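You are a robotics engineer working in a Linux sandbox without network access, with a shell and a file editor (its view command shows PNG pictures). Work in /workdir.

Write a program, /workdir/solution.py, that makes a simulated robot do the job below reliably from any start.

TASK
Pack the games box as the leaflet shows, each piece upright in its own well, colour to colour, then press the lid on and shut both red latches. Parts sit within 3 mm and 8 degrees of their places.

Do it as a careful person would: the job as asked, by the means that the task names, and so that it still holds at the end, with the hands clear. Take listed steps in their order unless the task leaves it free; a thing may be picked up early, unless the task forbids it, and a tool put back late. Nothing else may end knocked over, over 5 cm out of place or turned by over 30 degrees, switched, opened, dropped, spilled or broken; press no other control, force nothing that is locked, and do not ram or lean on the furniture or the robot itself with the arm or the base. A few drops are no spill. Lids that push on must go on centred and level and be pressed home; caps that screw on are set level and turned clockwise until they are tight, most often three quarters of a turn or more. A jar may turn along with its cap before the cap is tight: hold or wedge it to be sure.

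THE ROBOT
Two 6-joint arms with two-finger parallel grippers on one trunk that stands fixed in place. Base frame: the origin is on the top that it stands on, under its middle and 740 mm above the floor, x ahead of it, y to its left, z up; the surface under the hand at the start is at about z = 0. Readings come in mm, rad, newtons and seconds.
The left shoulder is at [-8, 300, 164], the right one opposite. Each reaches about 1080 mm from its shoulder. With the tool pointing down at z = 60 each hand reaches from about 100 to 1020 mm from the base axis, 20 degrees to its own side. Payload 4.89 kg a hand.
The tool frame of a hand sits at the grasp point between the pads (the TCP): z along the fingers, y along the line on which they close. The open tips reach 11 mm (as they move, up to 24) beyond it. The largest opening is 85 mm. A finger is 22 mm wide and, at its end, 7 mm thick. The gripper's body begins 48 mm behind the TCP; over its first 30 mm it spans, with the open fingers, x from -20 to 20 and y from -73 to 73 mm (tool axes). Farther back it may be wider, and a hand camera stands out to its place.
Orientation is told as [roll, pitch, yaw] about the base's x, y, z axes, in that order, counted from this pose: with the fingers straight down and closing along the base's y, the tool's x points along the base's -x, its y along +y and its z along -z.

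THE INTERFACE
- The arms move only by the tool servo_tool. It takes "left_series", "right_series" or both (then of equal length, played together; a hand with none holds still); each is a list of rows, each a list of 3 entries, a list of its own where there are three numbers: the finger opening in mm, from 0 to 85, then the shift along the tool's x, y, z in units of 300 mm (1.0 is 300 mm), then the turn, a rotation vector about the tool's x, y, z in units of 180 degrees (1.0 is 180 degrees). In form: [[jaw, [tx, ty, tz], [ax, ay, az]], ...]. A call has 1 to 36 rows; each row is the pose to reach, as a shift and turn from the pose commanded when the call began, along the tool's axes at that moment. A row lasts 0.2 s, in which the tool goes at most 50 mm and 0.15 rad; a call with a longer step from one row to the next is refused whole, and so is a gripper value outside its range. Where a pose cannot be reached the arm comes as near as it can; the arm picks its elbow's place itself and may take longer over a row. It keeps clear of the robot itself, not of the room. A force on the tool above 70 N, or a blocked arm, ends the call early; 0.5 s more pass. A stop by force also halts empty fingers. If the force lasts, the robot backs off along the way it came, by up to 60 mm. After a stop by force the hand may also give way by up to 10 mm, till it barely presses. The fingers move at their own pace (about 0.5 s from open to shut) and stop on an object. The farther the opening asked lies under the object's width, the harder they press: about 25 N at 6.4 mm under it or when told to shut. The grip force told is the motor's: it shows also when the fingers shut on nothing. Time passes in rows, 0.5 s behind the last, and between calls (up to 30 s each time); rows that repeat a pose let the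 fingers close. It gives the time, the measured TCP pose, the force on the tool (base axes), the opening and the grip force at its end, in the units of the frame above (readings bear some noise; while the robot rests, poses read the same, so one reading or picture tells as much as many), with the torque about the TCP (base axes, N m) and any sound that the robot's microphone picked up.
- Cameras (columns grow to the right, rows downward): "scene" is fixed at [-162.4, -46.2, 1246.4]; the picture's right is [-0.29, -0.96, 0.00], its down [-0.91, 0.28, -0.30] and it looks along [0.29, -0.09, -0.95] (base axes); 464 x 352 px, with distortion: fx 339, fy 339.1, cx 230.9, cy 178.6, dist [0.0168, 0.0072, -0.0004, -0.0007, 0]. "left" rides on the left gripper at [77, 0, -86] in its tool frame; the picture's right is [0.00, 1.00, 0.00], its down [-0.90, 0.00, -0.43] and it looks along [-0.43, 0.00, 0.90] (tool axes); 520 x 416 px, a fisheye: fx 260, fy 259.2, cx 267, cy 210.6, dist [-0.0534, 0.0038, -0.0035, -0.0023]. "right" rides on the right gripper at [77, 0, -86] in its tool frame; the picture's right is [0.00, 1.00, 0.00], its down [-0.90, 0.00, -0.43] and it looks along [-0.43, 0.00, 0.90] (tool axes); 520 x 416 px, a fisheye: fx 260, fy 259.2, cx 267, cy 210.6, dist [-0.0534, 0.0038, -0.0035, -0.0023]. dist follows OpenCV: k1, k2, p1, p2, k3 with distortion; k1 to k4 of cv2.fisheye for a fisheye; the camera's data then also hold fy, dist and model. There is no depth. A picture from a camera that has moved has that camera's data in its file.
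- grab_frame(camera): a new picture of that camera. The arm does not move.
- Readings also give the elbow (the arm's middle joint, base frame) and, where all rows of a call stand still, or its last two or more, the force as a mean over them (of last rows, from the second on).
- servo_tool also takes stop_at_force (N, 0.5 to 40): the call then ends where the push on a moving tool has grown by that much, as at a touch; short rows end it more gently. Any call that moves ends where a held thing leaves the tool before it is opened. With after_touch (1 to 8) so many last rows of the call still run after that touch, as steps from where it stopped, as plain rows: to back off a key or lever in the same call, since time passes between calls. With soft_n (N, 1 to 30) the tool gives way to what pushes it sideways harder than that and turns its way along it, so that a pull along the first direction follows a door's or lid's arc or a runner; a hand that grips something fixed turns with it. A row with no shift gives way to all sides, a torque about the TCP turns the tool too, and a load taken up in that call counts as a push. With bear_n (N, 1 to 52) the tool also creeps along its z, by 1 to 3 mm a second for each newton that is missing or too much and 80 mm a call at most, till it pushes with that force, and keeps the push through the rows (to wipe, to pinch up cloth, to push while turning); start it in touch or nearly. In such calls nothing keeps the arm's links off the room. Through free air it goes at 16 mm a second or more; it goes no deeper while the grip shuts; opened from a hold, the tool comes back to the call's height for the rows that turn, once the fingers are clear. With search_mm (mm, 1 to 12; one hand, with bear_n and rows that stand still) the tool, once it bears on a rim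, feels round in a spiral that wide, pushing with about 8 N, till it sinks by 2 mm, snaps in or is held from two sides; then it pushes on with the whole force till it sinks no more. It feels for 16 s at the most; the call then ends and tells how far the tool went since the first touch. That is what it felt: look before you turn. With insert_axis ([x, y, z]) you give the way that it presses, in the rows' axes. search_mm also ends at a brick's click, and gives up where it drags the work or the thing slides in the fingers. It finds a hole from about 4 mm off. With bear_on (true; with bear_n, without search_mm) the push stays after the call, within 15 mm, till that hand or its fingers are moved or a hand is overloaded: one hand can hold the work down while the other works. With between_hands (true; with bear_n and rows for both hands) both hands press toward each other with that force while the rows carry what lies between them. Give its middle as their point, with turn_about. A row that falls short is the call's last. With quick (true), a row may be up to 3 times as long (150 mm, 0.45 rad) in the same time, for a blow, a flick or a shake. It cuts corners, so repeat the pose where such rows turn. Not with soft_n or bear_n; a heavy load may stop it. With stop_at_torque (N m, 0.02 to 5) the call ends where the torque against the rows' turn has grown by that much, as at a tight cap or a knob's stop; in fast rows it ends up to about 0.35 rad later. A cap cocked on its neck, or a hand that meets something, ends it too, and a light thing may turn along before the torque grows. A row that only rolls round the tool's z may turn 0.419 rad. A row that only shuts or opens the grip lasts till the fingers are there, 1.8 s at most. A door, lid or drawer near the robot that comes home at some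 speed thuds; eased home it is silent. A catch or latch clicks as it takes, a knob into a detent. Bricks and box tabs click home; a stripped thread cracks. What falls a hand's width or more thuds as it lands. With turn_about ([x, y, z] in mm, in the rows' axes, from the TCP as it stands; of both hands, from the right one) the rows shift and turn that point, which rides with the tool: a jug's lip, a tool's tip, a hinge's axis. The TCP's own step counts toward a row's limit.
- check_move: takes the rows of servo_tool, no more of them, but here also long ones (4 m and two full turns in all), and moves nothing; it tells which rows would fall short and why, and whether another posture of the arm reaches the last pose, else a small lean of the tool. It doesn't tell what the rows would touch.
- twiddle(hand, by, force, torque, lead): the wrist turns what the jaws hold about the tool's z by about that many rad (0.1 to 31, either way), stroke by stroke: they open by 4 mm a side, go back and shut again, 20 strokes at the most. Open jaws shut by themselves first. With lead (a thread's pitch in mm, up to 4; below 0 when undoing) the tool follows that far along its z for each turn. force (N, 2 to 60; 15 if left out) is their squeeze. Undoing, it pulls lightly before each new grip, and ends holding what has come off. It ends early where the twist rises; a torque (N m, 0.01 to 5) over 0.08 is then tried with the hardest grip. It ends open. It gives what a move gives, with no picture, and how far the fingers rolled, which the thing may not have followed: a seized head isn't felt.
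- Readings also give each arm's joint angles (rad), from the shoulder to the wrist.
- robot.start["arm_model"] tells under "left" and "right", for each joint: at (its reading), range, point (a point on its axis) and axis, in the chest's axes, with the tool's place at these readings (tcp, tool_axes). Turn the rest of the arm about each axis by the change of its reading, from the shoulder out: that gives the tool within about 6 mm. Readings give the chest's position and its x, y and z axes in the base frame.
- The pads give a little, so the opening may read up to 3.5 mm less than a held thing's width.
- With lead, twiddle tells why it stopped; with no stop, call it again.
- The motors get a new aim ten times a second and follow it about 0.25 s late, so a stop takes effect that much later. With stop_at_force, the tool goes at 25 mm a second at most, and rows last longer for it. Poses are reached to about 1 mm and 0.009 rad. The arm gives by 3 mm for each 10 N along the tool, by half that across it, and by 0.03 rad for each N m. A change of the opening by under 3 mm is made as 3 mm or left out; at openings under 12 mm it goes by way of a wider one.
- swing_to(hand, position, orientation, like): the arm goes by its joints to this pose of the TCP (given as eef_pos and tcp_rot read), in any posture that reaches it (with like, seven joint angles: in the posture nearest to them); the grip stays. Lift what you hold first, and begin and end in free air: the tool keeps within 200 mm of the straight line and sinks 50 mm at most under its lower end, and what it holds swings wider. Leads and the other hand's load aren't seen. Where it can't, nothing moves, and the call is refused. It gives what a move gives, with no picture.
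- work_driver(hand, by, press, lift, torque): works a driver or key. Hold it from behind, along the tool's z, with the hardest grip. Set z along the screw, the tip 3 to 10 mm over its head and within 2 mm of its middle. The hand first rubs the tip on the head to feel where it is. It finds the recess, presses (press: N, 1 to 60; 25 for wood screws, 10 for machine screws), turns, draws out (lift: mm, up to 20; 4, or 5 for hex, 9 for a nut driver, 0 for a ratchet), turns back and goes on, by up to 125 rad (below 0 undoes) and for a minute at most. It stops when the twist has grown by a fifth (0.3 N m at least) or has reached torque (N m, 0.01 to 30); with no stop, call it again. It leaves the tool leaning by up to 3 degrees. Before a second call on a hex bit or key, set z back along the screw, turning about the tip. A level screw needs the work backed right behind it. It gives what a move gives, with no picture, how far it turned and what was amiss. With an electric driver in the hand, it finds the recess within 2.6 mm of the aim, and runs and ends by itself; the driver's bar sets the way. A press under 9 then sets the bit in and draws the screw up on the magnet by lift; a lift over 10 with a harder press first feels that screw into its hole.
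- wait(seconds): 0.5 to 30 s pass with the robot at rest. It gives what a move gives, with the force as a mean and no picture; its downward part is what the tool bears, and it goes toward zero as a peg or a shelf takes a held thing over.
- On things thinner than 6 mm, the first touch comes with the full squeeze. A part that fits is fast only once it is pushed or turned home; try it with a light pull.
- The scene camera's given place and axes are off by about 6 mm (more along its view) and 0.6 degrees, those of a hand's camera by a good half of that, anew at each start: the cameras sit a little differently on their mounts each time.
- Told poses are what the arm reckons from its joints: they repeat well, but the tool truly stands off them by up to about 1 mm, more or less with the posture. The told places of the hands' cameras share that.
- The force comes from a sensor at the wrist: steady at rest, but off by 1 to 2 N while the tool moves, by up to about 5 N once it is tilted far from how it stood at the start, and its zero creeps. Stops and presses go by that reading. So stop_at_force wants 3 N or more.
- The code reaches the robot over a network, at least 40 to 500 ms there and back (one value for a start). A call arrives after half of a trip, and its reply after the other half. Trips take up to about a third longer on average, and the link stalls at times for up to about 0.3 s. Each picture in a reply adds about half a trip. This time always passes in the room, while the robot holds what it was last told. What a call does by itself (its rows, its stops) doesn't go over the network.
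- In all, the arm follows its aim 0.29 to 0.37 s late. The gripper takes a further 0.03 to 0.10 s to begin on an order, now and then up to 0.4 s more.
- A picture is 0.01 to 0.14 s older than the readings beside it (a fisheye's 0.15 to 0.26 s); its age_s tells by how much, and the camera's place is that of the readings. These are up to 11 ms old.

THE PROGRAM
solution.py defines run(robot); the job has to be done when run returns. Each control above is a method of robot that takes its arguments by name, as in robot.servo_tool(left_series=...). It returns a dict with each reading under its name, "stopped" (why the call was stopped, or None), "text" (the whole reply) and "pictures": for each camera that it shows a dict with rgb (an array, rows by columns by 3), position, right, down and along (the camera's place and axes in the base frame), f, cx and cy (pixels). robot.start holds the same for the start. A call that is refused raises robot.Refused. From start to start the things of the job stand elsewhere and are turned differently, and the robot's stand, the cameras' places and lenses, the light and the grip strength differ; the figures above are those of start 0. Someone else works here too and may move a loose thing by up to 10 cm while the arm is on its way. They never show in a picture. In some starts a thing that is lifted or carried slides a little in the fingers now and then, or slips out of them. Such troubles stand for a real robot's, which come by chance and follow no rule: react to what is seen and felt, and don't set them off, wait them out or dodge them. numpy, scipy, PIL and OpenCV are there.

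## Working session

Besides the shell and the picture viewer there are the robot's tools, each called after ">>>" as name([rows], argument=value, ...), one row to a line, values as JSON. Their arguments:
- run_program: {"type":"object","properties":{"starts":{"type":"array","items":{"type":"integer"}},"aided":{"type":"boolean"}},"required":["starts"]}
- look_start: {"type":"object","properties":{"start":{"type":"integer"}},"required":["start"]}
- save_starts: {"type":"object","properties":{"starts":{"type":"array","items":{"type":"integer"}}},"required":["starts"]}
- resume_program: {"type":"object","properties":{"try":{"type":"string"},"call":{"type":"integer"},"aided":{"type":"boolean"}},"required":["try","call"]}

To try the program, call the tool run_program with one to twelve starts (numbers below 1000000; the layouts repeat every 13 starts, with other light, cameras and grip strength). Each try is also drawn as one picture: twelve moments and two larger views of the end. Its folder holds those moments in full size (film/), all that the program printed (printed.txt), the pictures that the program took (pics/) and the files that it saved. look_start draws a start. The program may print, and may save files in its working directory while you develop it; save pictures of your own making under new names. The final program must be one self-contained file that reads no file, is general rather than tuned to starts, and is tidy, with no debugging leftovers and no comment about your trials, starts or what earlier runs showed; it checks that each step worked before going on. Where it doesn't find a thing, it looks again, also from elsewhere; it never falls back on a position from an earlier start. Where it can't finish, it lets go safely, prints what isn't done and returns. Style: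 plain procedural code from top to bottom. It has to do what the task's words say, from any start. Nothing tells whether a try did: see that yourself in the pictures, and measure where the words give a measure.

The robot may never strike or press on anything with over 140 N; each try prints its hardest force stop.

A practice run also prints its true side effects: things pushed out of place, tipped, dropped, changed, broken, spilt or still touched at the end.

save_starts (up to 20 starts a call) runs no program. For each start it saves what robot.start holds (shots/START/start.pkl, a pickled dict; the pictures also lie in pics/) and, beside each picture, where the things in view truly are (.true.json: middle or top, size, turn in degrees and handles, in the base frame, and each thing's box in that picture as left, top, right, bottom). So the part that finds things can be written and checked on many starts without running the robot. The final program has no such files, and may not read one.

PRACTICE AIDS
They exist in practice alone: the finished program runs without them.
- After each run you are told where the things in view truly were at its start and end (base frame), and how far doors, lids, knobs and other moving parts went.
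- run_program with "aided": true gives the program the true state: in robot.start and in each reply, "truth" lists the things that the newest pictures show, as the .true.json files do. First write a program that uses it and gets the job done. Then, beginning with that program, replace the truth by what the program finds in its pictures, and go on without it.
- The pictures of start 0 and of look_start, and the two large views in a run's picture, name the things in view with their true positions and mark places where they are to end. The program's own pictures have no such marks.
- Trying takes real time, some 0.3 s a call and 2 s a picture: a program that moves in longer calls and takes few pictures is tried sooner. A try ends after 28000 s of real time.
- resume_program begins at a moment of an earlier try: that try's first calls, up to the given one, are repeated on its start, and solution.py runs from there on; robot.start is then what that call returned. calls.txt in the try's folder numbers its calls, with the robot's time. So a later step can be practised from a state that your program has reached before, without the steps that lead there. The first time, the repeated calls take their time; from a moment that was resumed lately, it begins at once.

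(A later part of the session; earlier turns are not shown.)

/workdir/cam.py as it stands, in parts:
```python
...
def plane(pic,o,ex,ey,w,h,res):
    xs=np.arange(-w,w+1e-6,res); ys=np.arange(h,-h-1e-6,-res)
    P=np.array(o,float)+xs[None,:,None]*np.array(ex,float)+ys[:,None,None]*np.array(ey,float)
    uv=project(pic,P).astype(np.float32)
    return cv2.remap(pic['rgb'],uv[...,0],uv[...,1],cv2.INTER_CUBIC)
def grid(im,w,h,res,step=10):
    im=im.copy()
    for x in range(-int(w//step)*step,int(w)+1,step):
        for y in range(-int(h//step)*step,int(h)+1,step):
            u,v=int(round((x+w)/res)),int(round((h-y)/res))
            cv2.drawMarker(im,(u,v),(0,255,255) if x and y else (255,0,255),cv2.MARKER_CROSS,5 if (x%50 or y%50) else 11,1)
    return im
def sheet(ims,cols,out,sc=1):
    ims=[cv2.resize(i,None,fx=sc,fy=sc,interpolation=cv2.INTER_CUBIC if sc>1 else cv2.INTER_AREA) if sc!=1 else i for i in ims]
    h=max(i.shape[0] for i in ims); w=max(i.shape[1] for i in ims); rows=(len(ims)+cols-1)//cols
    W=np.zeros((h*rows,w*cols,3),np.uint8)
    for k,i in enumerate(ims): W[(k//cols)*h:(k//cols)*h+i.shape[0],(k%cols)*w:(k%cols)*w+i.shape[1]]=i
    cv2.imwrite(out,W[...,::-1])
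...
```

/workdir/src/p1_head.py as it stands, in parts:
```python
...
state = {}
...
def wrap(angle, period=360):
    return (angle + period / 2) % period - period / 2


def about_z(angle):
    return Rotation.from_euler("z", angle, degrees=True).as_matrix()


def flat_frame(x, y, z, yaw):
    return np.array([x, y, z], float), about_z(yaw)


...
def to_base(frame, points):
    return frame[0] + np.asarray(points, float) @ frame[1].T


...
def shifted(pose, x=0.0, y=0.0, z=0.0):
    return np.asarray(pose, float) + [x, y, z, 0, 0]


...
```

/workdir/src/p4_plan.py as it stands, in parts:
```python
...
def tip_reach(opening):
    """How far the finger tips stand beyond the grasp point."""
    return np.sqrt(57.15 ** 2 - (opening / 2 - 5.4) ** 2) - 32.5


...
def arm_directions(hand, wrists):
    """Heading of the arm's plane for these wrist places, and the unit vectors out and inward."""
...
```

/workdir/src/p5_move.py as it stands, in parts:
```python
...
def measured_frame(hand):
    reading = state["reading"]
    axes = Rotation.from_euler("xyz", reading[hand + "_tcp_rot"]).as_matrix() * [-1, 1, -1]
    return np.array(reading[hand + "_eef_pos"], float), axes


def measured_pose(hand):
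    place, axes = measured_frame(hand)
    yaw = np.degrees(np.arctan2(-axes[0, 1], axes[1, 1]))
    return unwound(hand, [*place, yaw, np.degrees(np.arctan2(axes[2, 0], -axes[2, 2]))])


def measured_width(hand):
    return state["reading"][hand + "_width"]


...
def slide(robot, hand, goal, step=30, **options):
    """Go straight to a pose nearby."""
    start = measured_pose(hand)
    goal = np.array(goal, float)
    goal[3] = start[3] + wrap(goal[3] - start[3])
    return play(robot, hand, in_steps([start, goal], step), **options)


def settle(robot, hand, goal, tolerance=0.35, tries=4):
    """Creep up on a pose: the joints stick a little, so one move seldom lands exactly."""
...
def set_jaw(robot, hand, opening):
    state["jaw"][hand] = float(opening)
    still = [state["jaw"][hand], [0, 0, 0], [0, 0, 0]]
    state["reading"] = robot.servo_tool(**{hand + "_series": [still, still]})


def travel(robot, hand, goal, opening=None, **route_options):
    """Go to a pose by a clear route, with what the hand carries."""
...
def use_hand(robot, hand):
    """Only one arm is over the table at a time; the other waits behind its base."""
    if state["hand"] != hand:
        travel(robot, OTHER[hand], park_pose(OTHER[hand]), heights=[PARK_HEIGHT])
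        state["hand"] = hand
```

```bash
cd /workdir; head -18 runs/012_start4/printed.txt | cut -c1-200; cat > t1.py <<'E'
from cam import *
S=pickle.load(open('runs/012_start4/shots.pkl','rb'))
print([(i,s['tag']) for i,s in enumerate(S)])
sheet([s['pic']['rgb'] for s in S[-6:]],3,'v/a.png',1.1)
E
python3 t1.py
```

```text
[-2.618, -0.103, 0.0, 1.635, 1.539, 1.567, -0.003]
([530.0, -213.0, 19.0], -55.0, 0, [0.0, 38.0])
([530.0, -213.0, 19.0], -55.0, 0, [0.0, 38.0])
grasp [ 5.297e+02 -2.132e+02  4.420e+01 -5.512e+01  1.700e-01] [-0.3 -0.2  0.6] w 36.4 0.0 F [-0.7, -0.3, 0.9] T [0.04, -0.1, -0.01]   32.5
settled [ 5.298e+02 -2.131e+02  4.290e+01 -5.500e+01 -4.000e-01] [-0.2 -0.1 -0.7] w 36.4 0.0 F [-0.3, -0.7, 1.0] T [0.1, -0.05, 0.0]   33.4
wait [ 5.299e+02 -2.131e+02  4.310e+01 -5.500e+01 -4.000e-01]  w 36.4 0.1 F [-0.3, -0.4, 1.0] T [0.06, -0.06, 0.0]   34.5
closed [ 5.299e+02 -2.132e+02  4.320e+01 -5.500e+01 -4.000e-01]  w 12.0 40.8 F [0.3, -1.2, 1.4] T [0.18, 0.06, -0.03]   35.8
lifted [ 5.307e+02 -2.128e+02  1.235e+02 -5.500e+01  1.700e-01]  w 12.0 40.5 F [-0.2, -0.3, -1.5] T [0.05, -0.02, -0.01]   38.1
([530.0, -213.0, 99.0], -55.0, 1, [79.0, 120.0])
over [276.  119.9 123.8 -90.3  -0. ] [ 0.  -0.1  0.2] w 12.0 40.5 F [-0.2, -0.1, -0.5] T [0.02, -0.03, -0.01]   43.0
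([275.0, 120.0, 100.0], -90.0, 1, [79.0, 120.0]) ([276.0, 120.0, 29.0], -90.0, 0, [0.0, 58.0])
low [276.3  119.5   55.1  -89.78  -0.  ] [ 0.3 -0.5 -0.5] w 12.0 40.9 F [-0.3, 0.1, -0.4] T [-0.02, -0.06, 0.0]   46.6
touch [ 2.765e+02  1.197e+02  4.720e+01 -8.978e+01 -1.100e-01] [ 0.5 -0.3  6.6] w 12.0 40.9 F [-0.2, 0.2, -0.7] T [-0.09, -0.01, 0.0] stopped in row 13 (right hand): the force on the t  49.7
[2, 0] [ 2.783e+02  1.197e+02  4.890e+01 -8.984e+01 -1.100e-01]  w 12.0 40.9 F [-0.1, 0.3, -1.1] T [-0.06, 0.03, -0.03]   51.5
    ([278.0, 120.0, 25.0], -90.0, 1, [5.0, 45.0]) ([276.0, 120.0, 29.0], -90.0, 0, [0.0, 58.0])
[4, 0] [280.5  120.1   49.6  -89.78  -0.52]  w 12.0 40.5 F [-1.1, -0.2, -1.5] T [0.01, -0.13, 0.0]   52.4
    ([280.0, 120.0, 25.0], -90.0, 0, [6.0, 45.0]) ([278.0, 120.0, 29.0], -90.0, 0, [0.0, 58.0])
[6, 0] [282.5  119.2   48.7  -89.78  -0.  ]  w 12.0 40.8 F [-0.8, -0.4, -0.9] T [0.06, -0.05, 0.01]   53.3
[(0, 'ins'), (1, 'ins'), (2, 'inscal'), (3, 'inscal'), (4, 'inscal'), (5, 'inshand'), (6, 'inshand'), (7, 'insbox'), (8, 'insbox'), (9, 'insbox'), (10, 'pawnside')]
```

View /workdir/v/a.png

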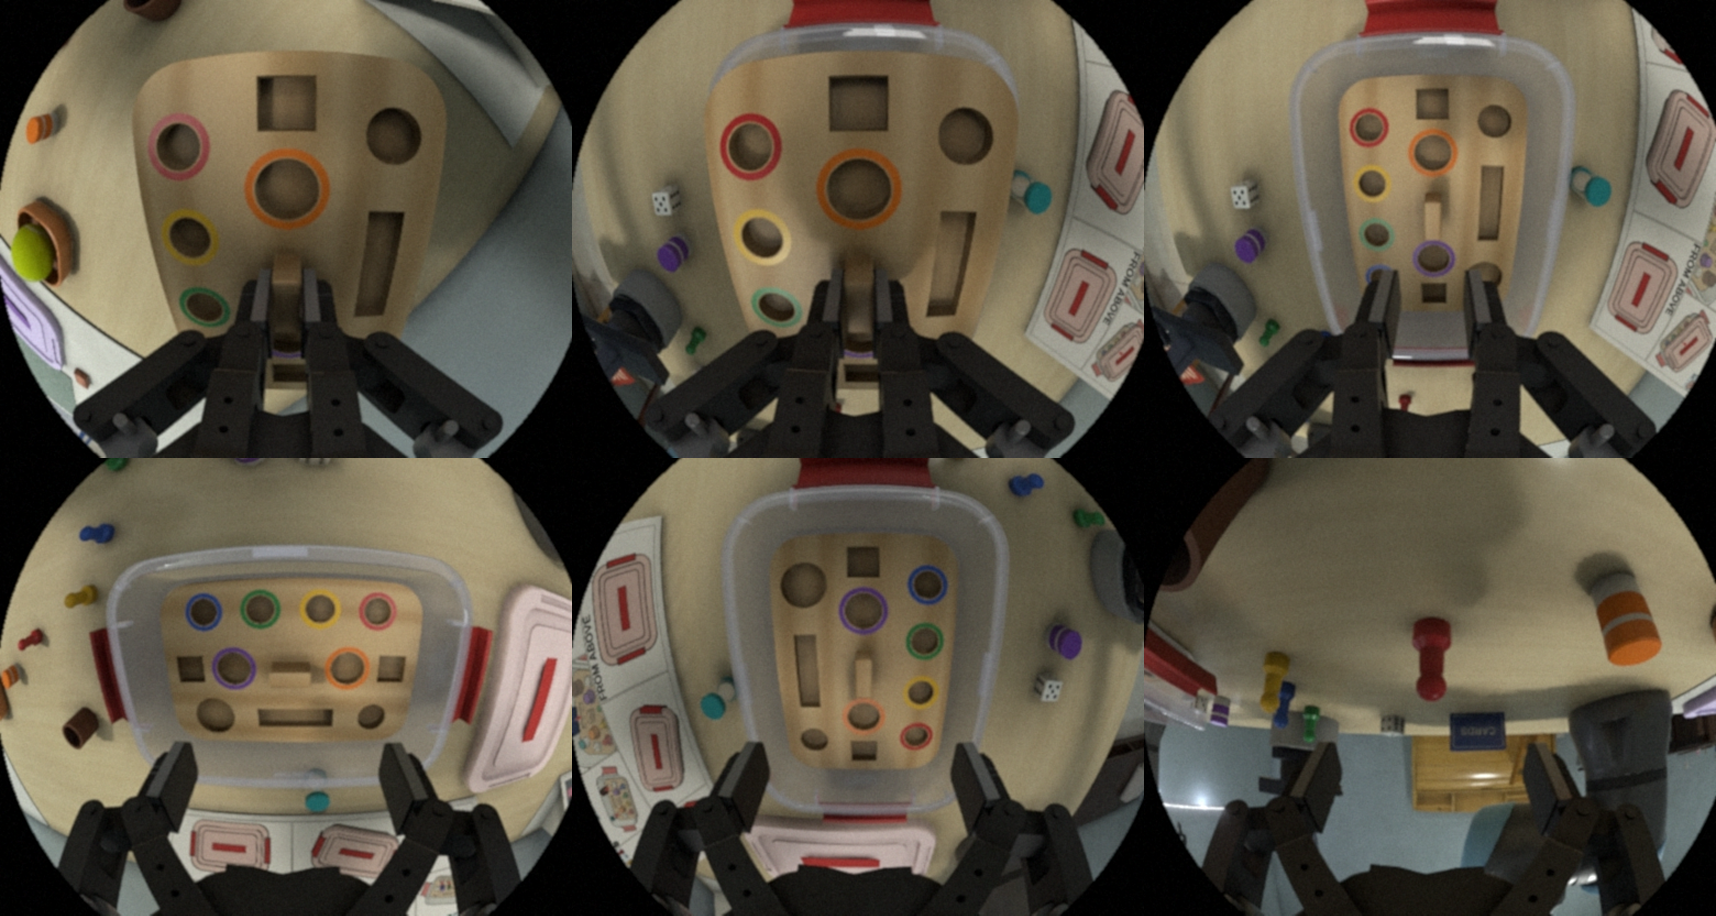

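```bash
cd /workdir; cat > t1.py <<'E'
from cam import *
S=pickle.load(open('runs/012_start4/shots.pkl','rb'))
q=S[10]['pic']; c=(231,-183)
d=np.r_[c,20]-q['position']; e=np.array([d[1],-d[0],0]); e/=np.linalg.norm(e)
print(np.linalg.norm(d).round(),np.degrees(np.arctan2(-d[2],np.hypot(*d[:2]))).round())
im=plane(q,[*c,20],e,[0,0,1],30,30,.1)
sheet([grid(np.clip(im*1.6,0,255).astype(np.uint8),30,30,.1,5)],1,'v/a.png')
E
python3 t1.py
cat > e13.py <<'E'
import pickle,time
np.set_printoptions(suppress=True)
W={}
def obstacles(): return list(W.values())
def carried_balls(): return None
SH=[]
def snap(robot,h,tag):
    g=robot.grab_frame(camera=h); p,R=measured_frame(h)
    SH.append(dict(pic=g['pictures'][h],p=p,R=R,tag=tag,hand=h,width=measured_width(h),truth=g.get('truth')))
    pickle.dump(SH,open('shots.pkl','wb')); return g['truth']
def find(T,name,near=None):
    c=[t for t in T if t['name']==name]
    if near is not None: c.sort(key=lambda t:np.hypot(t['centre'][0]-near[0],t['centre'][1]-near[1]))
    return c[0] if c else None
def show(tag,h,goal=None):
    r=state['reading']; m=measured_pose(h)
    print(tag,np.round(m,2),'' if goal is None else np.round(m-goal,2)[:3],'w',r[h+'_width'],r[h+'_gripper_force'],'F',r[h+'_wrist_force'],(r['stopped'] or '')[:20],r.get('heard',''),r['clock'])
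def brief(t): return t and (t['centre'],t['yaw'],t['tilt'],t['foot_top_z'])
def run(robot):
    state.update(reading=robot.start,hand='right',jaw=dict(left=85.,right=85.))
    h='right'
    ins=flat_frame(276,120,18,-90)
    for name,c,w,tips,well,py,offs in (('pawn',(231,-183),14,15,(-66,-47),0,(2.5,1.5,0)),('dice shaker',(342,-121),34,22,(66,44),-180,(2.5,1.5,0)),('counter tub',(273,-268),27,18,(-45,0),90,(2.5,1.5,0)),('sand timer',(404,145),24,22,(-70,45),180,(0,)),('die',(96,138),22,14,(-82,0),90,(2.5,1.5,0))):
        yaw=-3 if name=='die' else (-90 if name=='sand timer' else 0)
        if name=='die': yaw=177
        g=np.array([*c,100,yaw,0]); travel(robot,h,g,opening=w+22,heights=[130]); snap(robot,h,name+' hover')
        g[2]=tips+tip_reach(w); slide(robot,h,g); settle(robot,h,g); show(name,h,g); z0=measured_pose(h)[2]
        set_jaw(robot,h,0); show('closed',h)
        p=to_base(ins,[*well,0]); b=np.array([p[0],p[1],z0+18+35,py,0])
        slide(robot,h,shifted(g,z=90)); snap(robot,h,name+' held')
        travel(robot,h,b,heights=[130]); T=snap(robot,h,name+' over'); print(brief(find(T,name,p)))
        for o in offs:
            b1=shifted(b,y=o); b1[2]=z0+18+4; slide(robot,h,b1); settle(robot,h,b1); show(' above %.1f'%o,h,b1)
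            b1[2]=z0+2; slide(robot,h,b1,step=1.2,stop_at_force=3); show(' stop',h,b1); print('    bottom',measured_pose(h)[2]-z0,brief(find(state['reading']['truth'],name,p)),brief(find(state['reading']['truth'],'wooden insert')))
            if o: slide(robot,h,shifted(b1,z=22))
        set_jaw(robot,h,w+10); slide(robot,h,shifted(b,z=10)); T=snap(robot,h,name+' placed'); print(brief(find(T,name,p)))
E
cat src/p1_head.py src/p4_plan.py src/p5_move.py e13.py > solution.py; tail -3 runs/012_start4/calls.txt
```

```text
139.0 27.0
49 78.6 s grab_frame
50 83.6 s servo_tool
51 86.1 s servo_tool
```

View /workdir/v/a.png

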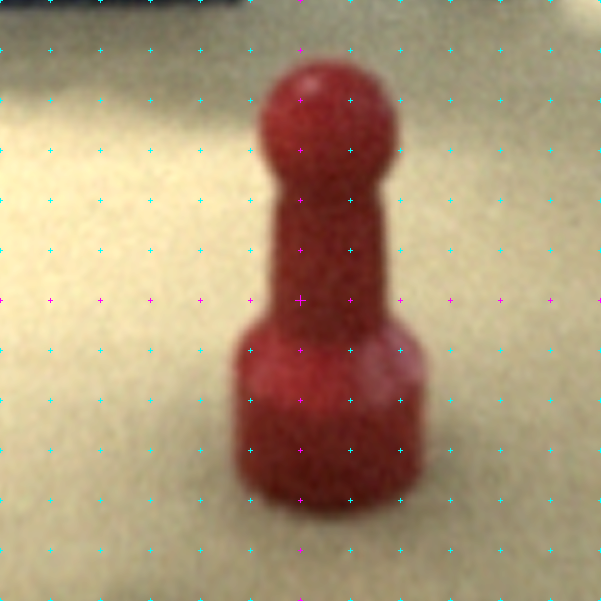

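>>> resume_program(try="012_start4", call=51, aided=true)

```text
start 4: the program crashed; ended at 212 s after 92 calls; force stops 0; side effects: none; picture: runs/013_start4/film.png
truly, at the start (base frame, mm): games box middle [276.0, 120.0, 29.0], turned -90.0 degrees; wooden insert middle [530.0, -213.0, 19.0], turned -55.0 degrees; pawn middle [231.0, -183.0, 20.0], turned 109.0 degrees; pawn middle [200.0, -73.0, 20.0], turned -31.0 degrees; pawn middle [66.0, -42.0, 20.0], turned 0.0 degrees; pawn middle [144.0, -49.0, 20.0], turned 98.0 degrees; die middle [96.0, 138.0, 11.0], turned -3.0 degrees; counter tub middle [273.0, -268.0, 17.0], turned -15.0 degrees; die middle [29.0, -132.0, 11.0], turned -55.0 degrees; counter tub middle [94.0, 87.0, 17.0], turned -65.0 degrees; sand timer middle [404.0, 145.0, 21.0], turned 77.0 degrees; card pack middle [43.0, -230.0, 21.0], turned -86.0 degrees; dice shaker middle [342.0, -121.0, 20.0], turned -142.0 degrees; games box lid middle [310.0, 425.0, 10.0], turned -178.0 degrees; games box leaflet middle [564.0, 172.0, 133.0], turned -90.0 degrees; games box left latch middle [276.0, 272.0, 32.0], turned to 118.0 degrees (shut 0.0, open 120.0)
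truly, at the end (base frame, mm): games box middle [274.0, 118.0, 29.0], turned -90.0 degrees; wooden insert middle [275.0, 120.0, 23.0], turned -90.0 degrees; pawn middle [228.0, 186.0, 28.0], turned 109.0 degrees; pawn middle [200.0, -73.0, 20.0], turned -31.0 degrees; pawn middle [66.0, -42.0, 20.0], turned 0.0 degrees; pawn middle [144.0, -49.0, 20.0], turned 98.0 degrees; die middle [96.0, 138.0, 11.0], turned -3.0 degrees; counter tub middle [275.0, 164.0, 25.0], turned 71.0 degrees; die middle [29.0, -132.0, 11.0], turned -55.0 degrees; counter tub middle [94.0, 87.0, 17.0], turned -65.0 degrees; sand timer middle [321.0, 190.0, 29.0], turned -13.0 degrees; card pack middle [43.0, -230.0, 21.0], turned -86.0 degrees; dice shaker middle [319.0, 54.0, 28.0], turned 39.0 degrees; games box lid middle [310.0, 425.0, 10.0], turned -178.0 degrees; games box left latch middle [274.0, 270.0, 32.0], turned to 118.6 degrees (shut 0.0, open 120.0); games box leaflet middle [564.0, 172.0, 133.0], turned -90.0 degrees
truly, parts that move: games box left latch turns from 0 (shut) to 120 (open) degrees: 118 at the start, 118 to 118.6 on the way, 118.6 at the end; games box right latch turns from 0 (shut) to 120 (open) degrees: 118 at the start, 118 to 118.6 on the way, 118.6 at the end
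.0, 48.0])
counter tub [ 273.   -268.2    42.      0.12    0.23] [ 0.  -0.2  0. ] w 49.2 0.0 F [0.0, -0.3, 1.6]   154.3
closed [ 273.1  -268.2    42.1     0.12    0.11]  w 26.8 40.9 F [-0.4, 0.1, 1.6]   156.2
([276.0, 165.0, 68.0], 75.0, 1, [51.0, 85.0])
 above 2.5 [276.   167.8   64.2   89.9   -0.11] [0.  0.3 0.2] w 26.8 40.7 F [-0.3, 0.2, 1.0]   163.1
 stop [275.8  167.7   59.5   89.9   -0.11] [-0.2  0.2 15.5] w 26.8 40.5 F [-0.5, 0.2, 1.1] stopped in row 6 (ri  164.9
    bottom 17.5 ([276.0, 168.0, 35.0], 75.0, 0, [17.0, 52.0]) ([276.0, 120.0, 23.0], -90.0, 0, [4.0, 42.0])
 above 1.5 [276.   166.4   64.3   89.9   -0.11] [ 0.  -0.1  0.3] w 26.8 40.6 F [-0.1, -0.1, 0.7]   168.5
 stop [275.9  166.6   59.4   89.9   -0.11] [-0.1  0.1 15.4] w 26.8 40.3 F [0.2, -0.2, 1.4] stopped in row 6 (ri  170.4
    bottom 17.4 ([276.0, 167.0, 34.0], 75.0, 0, [17.0, 52.0]) ([276.0, 120.0, 23.0], -90.0, 0, [4.0, 42.0])
 above 0.0 [276.4  165.5   64.    89.9   -0.11] [0.4 0.5 0. ] w 26.8 40.6 F [-0.8, -0.1, 0.0]   175.7
 stop [276.1  165.1   58.4   89.9   -0.11] [ 0.1  0.1 14.4] w 26.8 40.0 F [0.0, -0.5, 1.1] stopped in row 7 (ri  177.7
    bottom 16.4 ([276.0, 166.0, 33.0], 75.0, 0, [16.0, 50.0]) ([276.0, 120.0, 23.0], -90.0, 0, [4.0, 42.0])
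([275.0, 168.0, 27.0], 72.0, 15, [7.0, 48.0])
sand timer [404.   145.2   45.8  -90.18  -0.23] [ 0.   0.2 -0.2] w 46.0 0.1 F [0.1, 0.0, 1.2]   189.0
closed [404.   145.1   45.4  -90.18  -0.23]  w 23.6 40.8 F [-0.2, 0.3, 1.1]   190.3
([321.0, 189.0, 75.0], -13.0, 0, [54.0, 96.0])
 above 0.0 [320.8  190.6   66.9  179.79  -0.4 ] [-0.2  0.6 -0.9] w 23.6 40.9 F [-0.1, 0.3, 0.7]   206.3
 stop [320.6  190.1   53.   180.21  -0.06] [-0.4  0.1  5.2] w 23.6 40.8 F [-0.6, 0.0, 1.5] stopped in row 15 (r  209.9
    bottom 7.200000000000003 ([321.0, 190.0, 29.0], -13.0, 0, [7.0, 50.0]) ([275.0, 120.0, 23.0], -90.0, 0, [3.0, 42.0])
([321.0, 190.0, 29.0], -13.0, 0, [8.0, 50.0])
Traceback (most recent call last):
  File "solution.py", line 329, in run
    g=np.array([*c,100,yaw,0]); travel(robot,h,g,opening=w+22,heights=[130]); snap(robot,h,name+' hover')
                                ~~~~~~^^^^^^^^^^^^^^^^^^^^^^^^^^^^^^^^^^^^^^
  File "solution.py", line 286, in travel
    raise Setback("no clear route")
<run_path>.Setback: no clear route
```

```bash
cd /workdir; head -24 runs/013_start4/printed.txt | cut -c1-200; cat > t1.py <<'E'
from cam import *
S=pickle.load(open('runs/013_start4/shots.pkl','rb'))
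print([(i,s['tag']) for i,s in enumerate(S)])
sheet([S[i]['pic']['rgb'] for i in (0,1,2,3,6,7,10,11,14)],3,'v/a.png',1.1)
E
python3 t1.py
```

```text
pawn [ 230.9  -182.8    39.     -0.      0.11] [-0.1  0.2  0. ] w 36.0 0.1 F [0.3, -0.4, 0.9]   92.1
closed [ 230.9  -182.8    39.2    -0.      0.11]  w 14.0 41.1 F [-0.1, 0.1, 1.2]   93.3
([229.0, 186.0, 74.0], 109.0, 0, [53.0, 94.0])
 above 2.5 [229.1 188.6  60.9   0.   -0.4] [ 0.1  0.1 -0.1] w 14.0 40.7 F [-0.1, 0.8, 0.6]   102.6
 stop [229.5  188.5   56.5   -0.    -0.11] [ 0.5  0.  15.5] w 14.0 40.9 F [-0.3, 0.1, 1.1] stopped in row 6 (ri  104.4
    bottom 17.5 ([230.0, 188.0, 38.0], 109.0, 1, [17.0, 58.0]) ([276.0, 120.0, 23.0], -90.0, 0, [4.0, 42.0])
 above 1.5 [228.9 187.3  60.5  -0.   -0. ] [-0.1 -0.2 -0.5] w 14.0 40.7 F [0.3, -0.1, 0.3]   107.1
 stop [228.9  187.3   55.7   -0.    -0.11] [-0.1 -0.2 14.7] w 14.0 40.8 F [-0.6, -0.1, 1.1] stopped in row 6 (ri  108.9
    bottom 16.700000000000003 ([229.0, 187.0, 37.0], 109.0, 1, [17.0, 58.0]) ([276.0, 120.0, 23.0], -90.0, 0, [4.0, 42.0])
 above 0.0 [228.9  186.1   61.1   -0.    -0.11] [-0.1  0.1  0.1] w 14.0 41.0 F [-0.7, -0.1, 0.6]   110.7
 stop [228.9 186.3  55.2   0.   -0. ] [-0.1  0.3 14.2] w 14.0 40.9 F [-0.8, 0.0, 1.0] stopped in row 7 (ri  112.7
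    bottom 16.200000000000003 ([229.0, 186.0, 37.0], 109.0, 0, [16.0, 57.0]) ([276.0, 120.0, 23.0], -90.0, 0, [4.0, 42.0])
([228.0, 186.0, 28.0], 109.0, 0, [8.0, 48.0])
dice shaker [ 342.   -120.7    45.9     0.      0.11] [0.  0.3 0.9] w 56.4 0.1 F [-0.8, -0.4, 1.2]   120.3
closed [ 342.   -120.6    46.2     0.      0.11]  w 33.6 40.8 F [-0.6, -0.3, 1.1]   121.6
([319.0, 54.0, 73.0], 39.0, 0, [53.0, 93.0])
 above 2.5 [320.1   56.8   67.4  180.32  -0.23] [ 0.1  0.3 -0.5] w 33.6 41.0 F [-0.1, 0.2, 1.1]   131.4
 stop [320.5   56.8   63.3  180.32  -0.23] [ 0.5  0.3 15.4] w 33.6 41.2 F [-0.3, -0.2, 1.6] stopped in row 6 (ri  133.2
    bottom 17.4 ([320.0, 56.0, 38.0], 39.0, 0, [17.0, 58.0]) ([276.0, 120.0, 23.0], -90.0, 0, [4.0, 42.0])
 above 1.5 [320.3   55.5   67.1  179.79   0.34] [ 0.3 -0.  -0.8] w 33.6 41.0 F [-0.1, 0.0, 0.6]   135.9
 stop [320.7   55.2   62.3  179.79   0.29] [ 0.7 -0.3 14.4] w 33.6 40.1 F [-0.3, 0.1, 0.9] stopped in row 7 (ri  137.8
    bottom 16.4 ([320.0, 55.0, 37.0], 39.0, 0, [16.0, 57.0]) ([276.0, 120.0, 23.0], -90.0, 0, [4.0, 42.0])
 above 0.0 [319.9   54.3   68.5  180.32  -0.23] [-0.1  0.3  0.6] w 33.6 40.8 F [-0.6, 0.6, -0.1]   139.6
 stop [320.3   54.6   53.4  179.79   0.29] [0.3 0.6 5.5] w 33.6 40.5 F [-0.8, -0.4, 2.2] stopped in row 15 (r  143.1
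[(0, 'pawn hover'), (1, 'pawn held'), (2, 'pawn over'), (3, 'pawn placed'), (4, 'dice shaker hover'), (5, 'dice shaker held'), (6, 'dice shaker over'), (7, 'dice shaker placed'), (8, 'counter tub hover'), (9, 'counter tub held'), (10, 'counter tub over'), (11, 'counter tub placed'), (12, 'sand timer hover'), (13, 'sand timer held'), (14, 'sand timer over'), (15, 'sand timer placed')]
```

View /workdir/v/a.png

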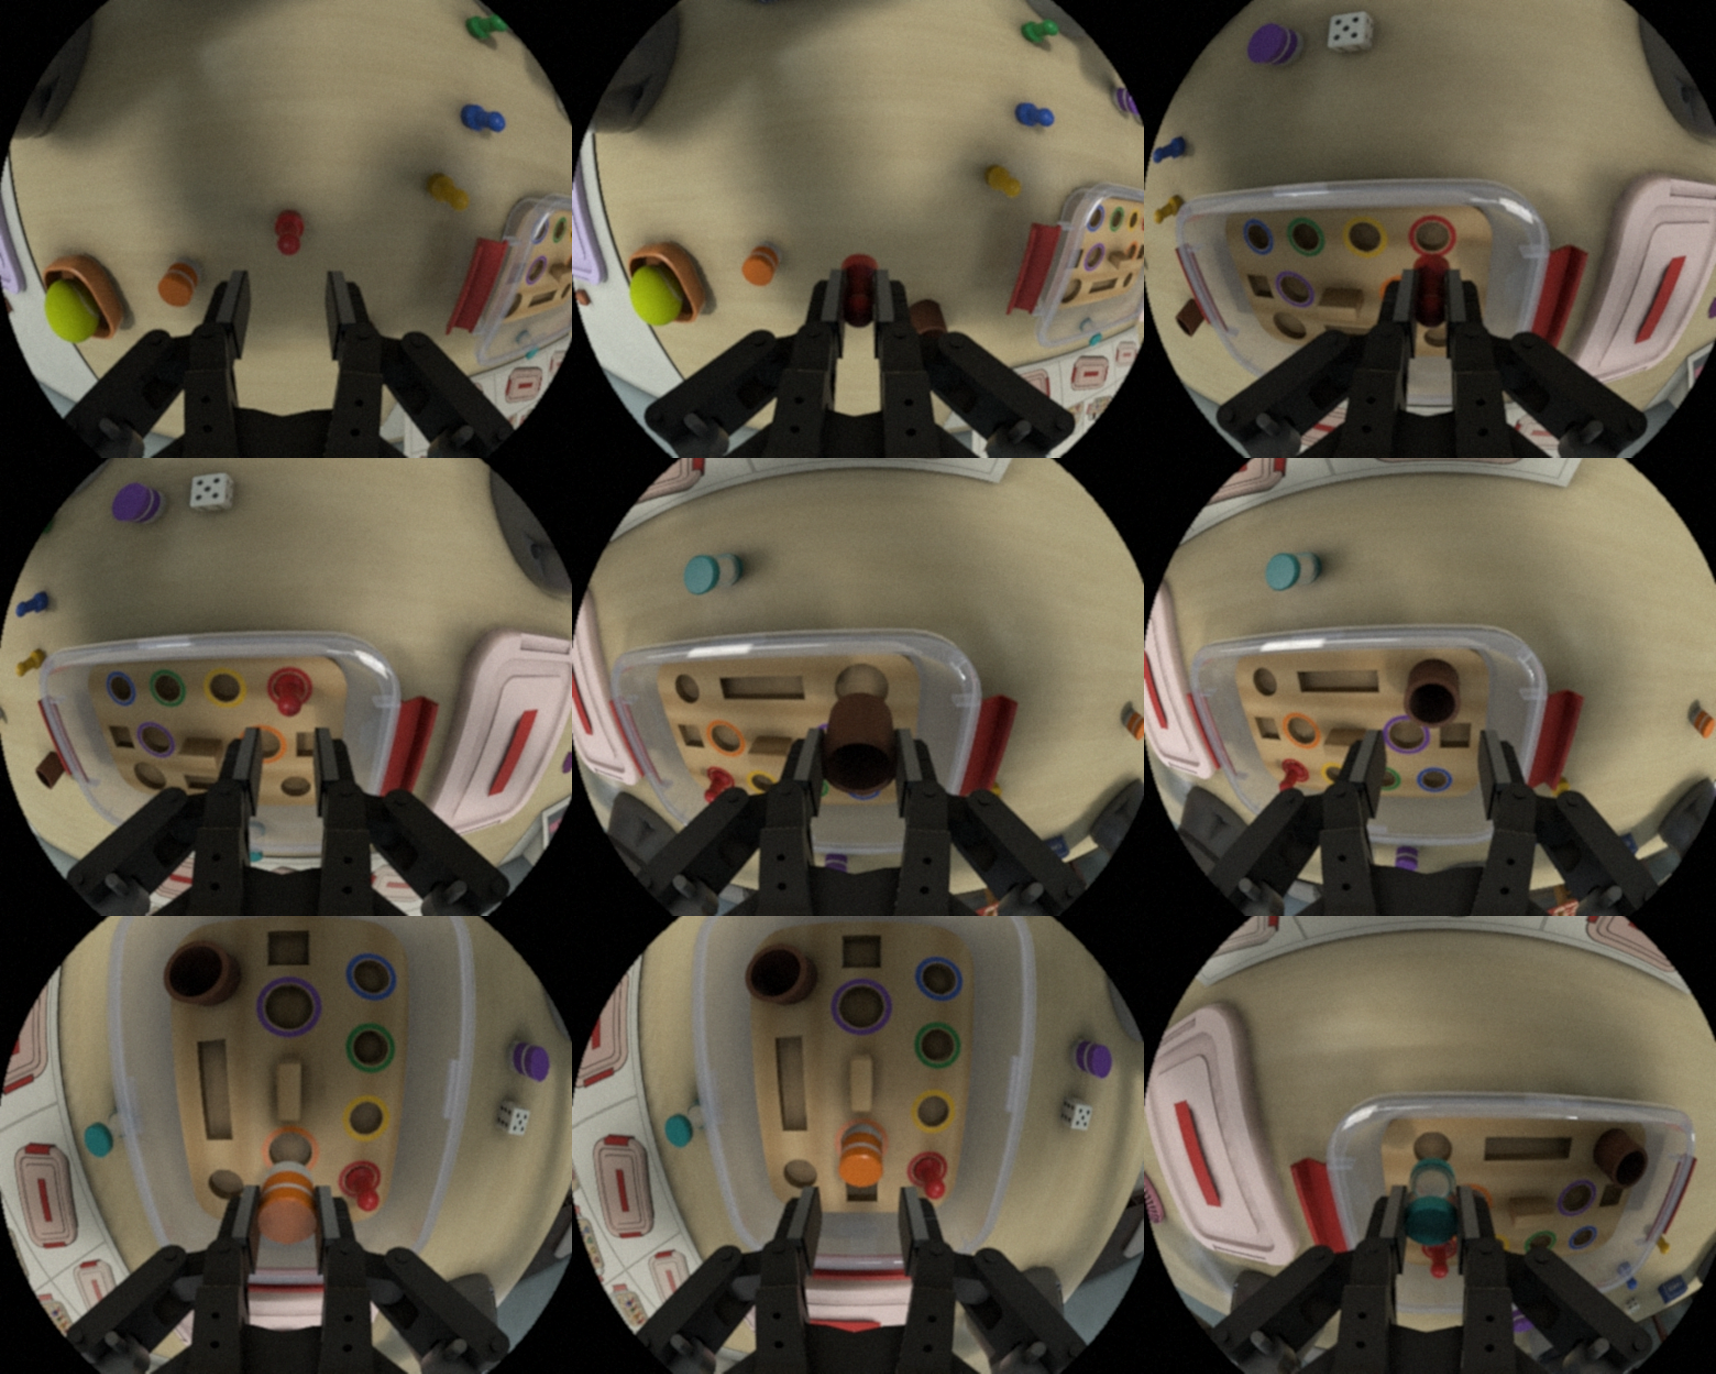

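```bash
cd /workdir; python3 - <<'E'
s=open('e13.py').read()
s=s[:s.index('def run(robot)')]
s+='''
def run(robot):
    state.update(reading=robot.start,hand='right',jaw=dict(left=85.,right=85.))
    h='right'
    for name,c,yaw,w,tips,well,py,offs in (('pawn',(231,-183),0,14,15,(-66.6,-47.5),0,((1.5,'push'),(2.5,'push'),(2,'search'),(3.5,'search'))),('die',(96,138),-3,22,14,(-82.5,0),90,((1.5,'push'),(2.5,'search'))),('counter tub',(273,-268),0,27,18,(-45.3,0),90,((1.5,'push'),(2.5,'search')))):
        if name=='die': yaw=87
        g=np.array([*c,100,yaw,0]); travel(robot,h,g,opening=w+22,heights=[130]); snap(robot,h,name+' hover')
        g[2]=tips+tip_reach(w); slide(robot,h,g); settle(robot,h,g); show(name,h,g); z0=measured_pose(h)[2]
        set_jaw(robot,h,0); show('closed',h)
        slide(robot,h,shifted(g,z=90))
        p=to_base(flat_frame(276,120,18,-90),[*well,0]); b=np.array([p[0],p[1],z0+18+35,py,0])
        travel(robot,h,b,heights=[130]); T=snap(robot,h,name+' over'); print(brief(find(T,name,p)))
        for o,how in offs:
            i=find(state['reading'].get('truth') or T,'wooden insert') or find(T,'wooden insert')
            p=to_base(flat_frame(*i['centre'][:2],18,-90),[*well,0]); b[:2]=p[:2]
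            b1=shifted(b,y=o*.7,x=o*.7); b1[2]=z0+18+4; slide(robot,h,b1); settle(robot,h,b1); show(' above %.1f %s'%(o,how),h,b1)
            b1[2]=z0+5
            if how=='push': slide(robot,h,b1,step=1.2,stop_at_force=10)
            else:
                slide(robot,h,b1,step=1.2,stop_at_force=3); show('  touch',h,b1)
                state['reading']=robot.servo_tool(right_series=[[0,[0,0,0],[0,0,0]]]*3,bear_n=8,search_mm=4)
                print([l for l in state['reading']['text'].split('\\n') if not l.startswith(('left','right','chest','clock'))])
            show(' stop',h,b1); TT=state['reading']['truth']; print('    bottom %.1f'%(measured_pose(h)[2]-z0),brief(find(TT,name,p)),brief(find(TT,'wooden insert')),brief(find(TT,'games box')))
            if (o,how)!=offs[-1]: slide(robot,h,shifted(measured_pose(h),z=18))
        set_jaw(robot,h,w+10); slide(robot,h,shifted(b,z=10)); T=snap(robot,h,name+' placed'); print(brief(find(T,name,p)))
'''
open('e14.py','w').write(s)
E
cat src/p1_head.py src/p4_plan.py src/p5_move.py e14.py > solution.py
```

```text
(no output)
```

>>> resume_program(try="012_start4", call=51, aided=true)

```text
start 4: the program crashed; ended at 137 s after 35 calls; force stops 0; side effects: none; picture: runs/014_start4/film.png
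truly, at the start (base frame, mm): games box middle [276.0, 120.0, 29.0], turned -90.0 degrees; wooden insert middle [530.0, -213.0, 19.0], turned -55.0 degrees; pawn middle [231.0, -183.0, 20.0], turned 109.0 degrees; pawn middle [200.0, -73.0, 20.0], turned -31.0 degrees; pawn middle [66.0, -42.0, 20.0], turned 0.0 degrees; pawn middle [144.0, -49.0, 20.0], turned 98.0 degrees; die middle [96.0, 138.0, 11.0], turned -3.0 degrees; counter tub middle [273.0, -268.0, 17.0], turned -15.0 degrees; die middle [29.0, -132.0, 11.0], turned -55.0 degrees; counter tub middle [94.0, 87.0, 17.0], turned -65.0 degrees; sand timer middle [404.0, 145.0, 21.0], turned 77.0 degrees; card pack middle [43.0, -230.0, 21.0], turned -86.0 degrees; dice shaker middle [342.0, -121.0, 20.0], turned -142.0 degrees; games box lid middle [310.0, 425.0, 10.0], turned -178.0 degrees; games box leaflet middle [564.0, 172.0, 133.0], turned -90.0 degrees; games box left latch middle [276.0, 272.0, 32.0], turned to 118.0 degrees (shut 0.0, open 120.0)
truly, at the end (base frame, mm): games box middle [277.0, 119.0, 29.0], turned -90.0 degrees; wooden insert middle [278.0, 118.0, 23.0], turned -90.0 degrees; pawn middle [232.0, 184.0, 28.0], turned 109.0 degrees; pawn middle [200.0, -73.0, 20.0], turned -31.0 degrees; pawn middle [66.0, -42.0, 20.0], turned 0.0 degrees; pawn middle [144.0, -49.0, 20.0], turned 98.0 degrees; die middle [96.0, 138.0, 11.0], turned -3.0 degrees; counter tub middle [273.0, -268.0, 17.0], turned -15.0 degrees; die middle [29.0, -132.0, 11.0], turned -55.0 degrees; counter tub middle [94.0, 87.0, 17.0], turned -65.0 degrees; sand timer middle [404.0, 145.0, 21.0], turned 77.0 degrees; dice shaker middle [342.0, -121.0, 20.0], turned -142.0 degrees; games box lid middle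 [310.0, 425.0, 10.0], turned -178.0 degrees; games box left latch middle [278.0, 272.0, 32.0], turned to 118.7 degrees (shut 0.0, open 120.0); games box right latch middle [276.0, -33.0, 32.0], turned to 118.7 degrees (shut 0.0, open 120.0); games box leaflet middle [564.0, 172.0, 133.0], turned -90.0 degrees
truly, parts that move: games box left latch turns from 0 (shut) to 120 (open) degrees: 118 at the start, 118 to 118.7 on the way, 118.7 at the end; games box right latch turns from 0 (shut) to 120 (open) degrees: 118.3 at the start, 118.3 to 118.7 on the way, 118.7 at the end
[276.0, 120.0, 23.0], -90.0, 0, [3.0, 42.0]) ([275.0, 118.0, 29.0], -90.0, 0, [0.0, 58.0])
 above 2.5 push [230.2 188.5  61.2  -0.   -0.4] [-0.05  0.15  0.2 ] w 14.0 41.5 F [-0.1, 0.2, 0.6]   108.5
 stop [230.6 188.8  56.2  -0.    0. ] [ 0.35  0.45 12.2 ] w 14.0 40.4 F [-0.6, 0.6, 0.9] stopped in row 10 (r  111.1
    bottom 17.2 ([230.0, 189.0, 38.0], 109.0, 1, [17.0, 58.0]) ([276.0, 120.0, 23.0], -90.0, 0, [3.0, 42.0]) ([275.0, 118.0, 29.0], -90.0, 0, [0.0, 58.0])
 above 2.0 search [229.4 188.   61.5   0.    0. ] [-0.5  0.   0.5] w 14.0 39.7 F [-0.9, -0.5, 0.6]   116.4
  touch [230.4  188.4   56.3   -0.     0.11] [ 0.5  0.4 12.3] w 14.0 41.2 F [0.2, -0.2, 1.2] stopped in row 7 (ri  118.4
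['the right tool went since the first touch: [1.0, -3.4, -9.7]', 'stopped in row 3 (right hand): it sank and bears again, or is held from two sides; the commanded pose is now the measured one']
 stop [231.2  185.    46.2   -0.     0.11] [ 1.3 -3.   2.2] w 14.0 41.2 F [-0.5, -0.7, 1.8] stopped in row 3 (ri  125.7
    bottom 7.2 ([231.0, 185.0, 28.0], 109.0, 0, [7.0, 48.0]) ([277.0, 118.0, 23.0], -90.0, 0, [3.0, 42.0]) ([277.0, 119.0, 29.0], -90.0, 0, [0.0, 58.0])
 above 3.5 search [232.1  187.2   61.4   -0.     0.11] [0.15 0.15 0.4 ] w 14.0 41.0 F [-0.1, -0.1, 0.6]   127.4
  touch [232.1 187.2  56.3  -0.    0. ] [ 0.15  0.15 12.3 ] w 14.0 41.0 F [-0.5, -0.2, 1.7] stopped in row 7 (ri  129.4
['the right tool went since the first touch: [0.2, -2.9, -9.8]', 'stopped in row 3 (right hand): it sank and bears again, or is held from two sides; the commanded pose is now the measured one']
 stop [232.5  184.6   46.3   -0.    -0.11] [ 0.55 -2.45  2.3 ] w 14.0 40.9 F [-0.2, -0.2, 1.6] stopped in row 3 (ri  134.1
    bottom 7.3 ([232.0, 184.0, 28.0], 109.0, 0, [7.0, 48.0]) ([278.0, 118.0, 23.0], -90.0, 0, [3.0, 42.0]) ([277.0, 119.0, 29.0], -90.0, 0, [0.0, 58.0])
([232.0, 184.0, 28.0], 109.0, 0, [8.0, 48.0])
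Traceback (most recent call last):
  File "solution.py", line 328, in run
    g=np.array([*c,100,yaw,0]); travel(robot,h,g,opening=w+22,heights=[130]); snap(robot,h,name+' hover')
                                ~~~~~~^^^^^^^^^^^^^^^^^^^^^^^^^^^^^^^^^^^^^^
  File "solution.py", line 286, in travel
    raise Setback("no clear route")
<run_path>.Setback: no clear route
```

```bash
cd /workdir; cut -c1-330 runs/014_start4/printed.txt | head -32
```

```text
pawn [ 231.4  -182.7    39.     -0.      0.11] [0.4 0.3 0. ] w 36.0 0.0 F [0.3, -0.7, 0.7]   92.9
closed [ 231.4  -182.7    39.4    -0.      0.11]  w 14.0 41.1 F [-0.6, -0.3, 1.9]   94.2
([228.0, 187.0, 73.0], 109.0, 1, [52.0, 93.0])
 above 1.5 push [229.6  187.4   60.9    0.     0.17] [ 0.05 -0.25 -0.1 ] w 14.0 40.6 F [-0.3, 0.6, 0.6]   101.5
 stop [230.   187.9   56.2    0.     0.11] [ 0.45  0.25 12.2 ] w 14.0 40.9 F [-0.8, 0.3, 2.5] stopped in row 10 (r  104.0
    bottom 17.2 ([230.0, 188.0, 38.0], 109.0, 1, [17.0, 58.0]) ([276.0, 120.0, 23.0], -90.0, 0, [3.0, 42.0]) ([275.0, 118.0, 29.0], -90.0, 0, [0.0, 58.0])
 above 2.5 push [230.2 188.5  61.2  -0.   -0.4] [-0.05  0.15  0.2 ] w 14.0 41.5 F [-0.1, 0.2, 0.6]   108.5
 stop [230.6 188.8  56.2  -0.    0. ] [ 0.35  0.45 12.2 ] w 14.0 40.4 F [-0.6, 0.6, 0.9] stopped in row 10 (r  111.1
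    bottom 17.2 ([230.0, 189.0, 38.0], 109.0, 1, [17.0, 58.0]) ([276.0, 120.0, 23.0], -90.0, 0, [3.0, 42.0]) ([275.0, 118.0, 29.0], -90.0, 0, [0.0, 58.0])
 above 2.0 search [229.4 188.   61.5   0.    0. ] [-0.5  0.   0.5] w 14.0 39.7 F [-0.9, -0.5, 0.6]   116.4
  touch [230.4  188.4   56.3   -0.     0.11] [ 0.5  0.4 12.3] w 14.0 41.2 F [0.2, -0.2, 1.2] stopped in row 7 (ri  118.4
['the right tool went since the first touch: [1.0, -3.4, -9.7]', 'stopped in row 3 (right hand): it sank and bears again, or is held from two sides; the commanded pose is now the measured one']
 stop [231.2  185.    46.2   -0.     0.11] [ 1.3 -3.   2.2] w 14.0 41.2 F [-0.5, -0.7, 1.8] stopped in row 3 (ri  125.7
    bottom 7.2 ([231.0, 185.0, 28.0], 109.0, 0, [7.0, 48.0]) ([277.0, 118.0, 23.0], -90.0, 0, [3.0, 42.0]) ([277.0, 119.0, 29.0], -90.0, 0, [0.0, 58.0])
 above 3.5 search [232.1  187.2   61.4   -0.     0.11] [0.15 0.15 0.4 ] w 14.0 41.0 F [-0.1, -0.1, 0.6]   127.4
  touch [232.1 187.2  56.3  -0.    0. ] [ 0.15  0.15 12.3 ] w 14.0 41.0 F [-0.5, -0.2, 1.7] stopped in row 7 (ri  129.4
['the right tool went since the first touch: [0.2, -2.9, -9.8]', 'stopped in row 3 (right hand): it sank and bears again, or is held from two sides; the commanded pose is now the measured one']
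 stop [232.5  184.6   46.3   -0.    -0.11] [ 0.55 -2.45  2.3 ] w 14.0 40.9 F [-0.2, -0.2, 1.6] stopped in row 3 (ri  134.1
    bottom 7.3 ([232.0, 184.0, 28.0], 109.0, 0, [7.0, 48.0]) ([278.0, 118.0, 23.0], -90.0, 0, [3.0, 42.0]) ([277.0, 119.0, 29.0], -90.0, 0, [0.0, 58.0])
([232.0, 184.0, 28.0], 109.0, 0, [8.0, 48.0])
Traceback (most recent call last):
  File "solution.py", line 328, in run
    g=np.array([*c,100,yaw,0]); travel(robot,h,g,opening=w+22,heights=[130]); snap(robot,h,name+' hover')
                                ~~~~~~^^^^^^^^^^^^^^^^^^^^^^^^^^^^^^^^^^^^^^
  File "solution.py", line 286, in travel
    raise Setback("no clear route")
<run_path>.Setback: no clear route
```

```bash
cd /workdir; python3 - <<'E'
s=open('e13.py').read()
s=s[:s.index('def run(robot)')]
s+='''
SURVEY={'left':[(430,300,0),(480,-120,0),(130,-330,-90)],'right':[(130,250,90),(480,100,0),(530,-300,0)]}
def run(robot):
    state.update(reading=robot.start,hand=None,jaw=dict(left=85.,right=85.))
    A=[]
    for h in ('left','right'):
        use_hand(robot,h)
        for x,y,yaw in SURVEY[h]:
            travel(robot,h,np.array([x,y,340,yaw,15.]),heights=[0]); A+=snap(robot,h,'survey')
    t=find(A[::-1],'wooden insert')
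    base=arm_directions(h,np.array(t['centre']))[0]
    for dy in (0,-120,120):
        travel(robot,h,np.array([*t['centre'][:2],125,base+dy,0]),heights=[0]); snap(robot,h,'cal')
    b=find(A[::-1],'games box')
    if b:
        yaw=base+wrap(b['yaw']+90-base,180)
        travel(robot,h,np.array([*(b['centre']+about_z(yaw)[:,0]*50)[:2],170,yaw,0]),heights=[280]); snap(robot,h,'box')
    h='left'; use_hand(robot,h)
    l=find(A[::-1],'games box lid')
    for yaw in (-90,0):
        g=np.array([*(l['centre']+about_z(yaw)[:,0]*50)[:2],170,yaw,0]); travel(robot,h,g,heights=[280 if yaw else 0]); snap(robot,h,'lid')
    print(state['reading']['clock'])
'''
open('e15.py','w').write(s)
E
cat src/p1_head.py src/p4_plan.py src/p5_move.py e15.py > solution.py
```

```text
(no output)
```

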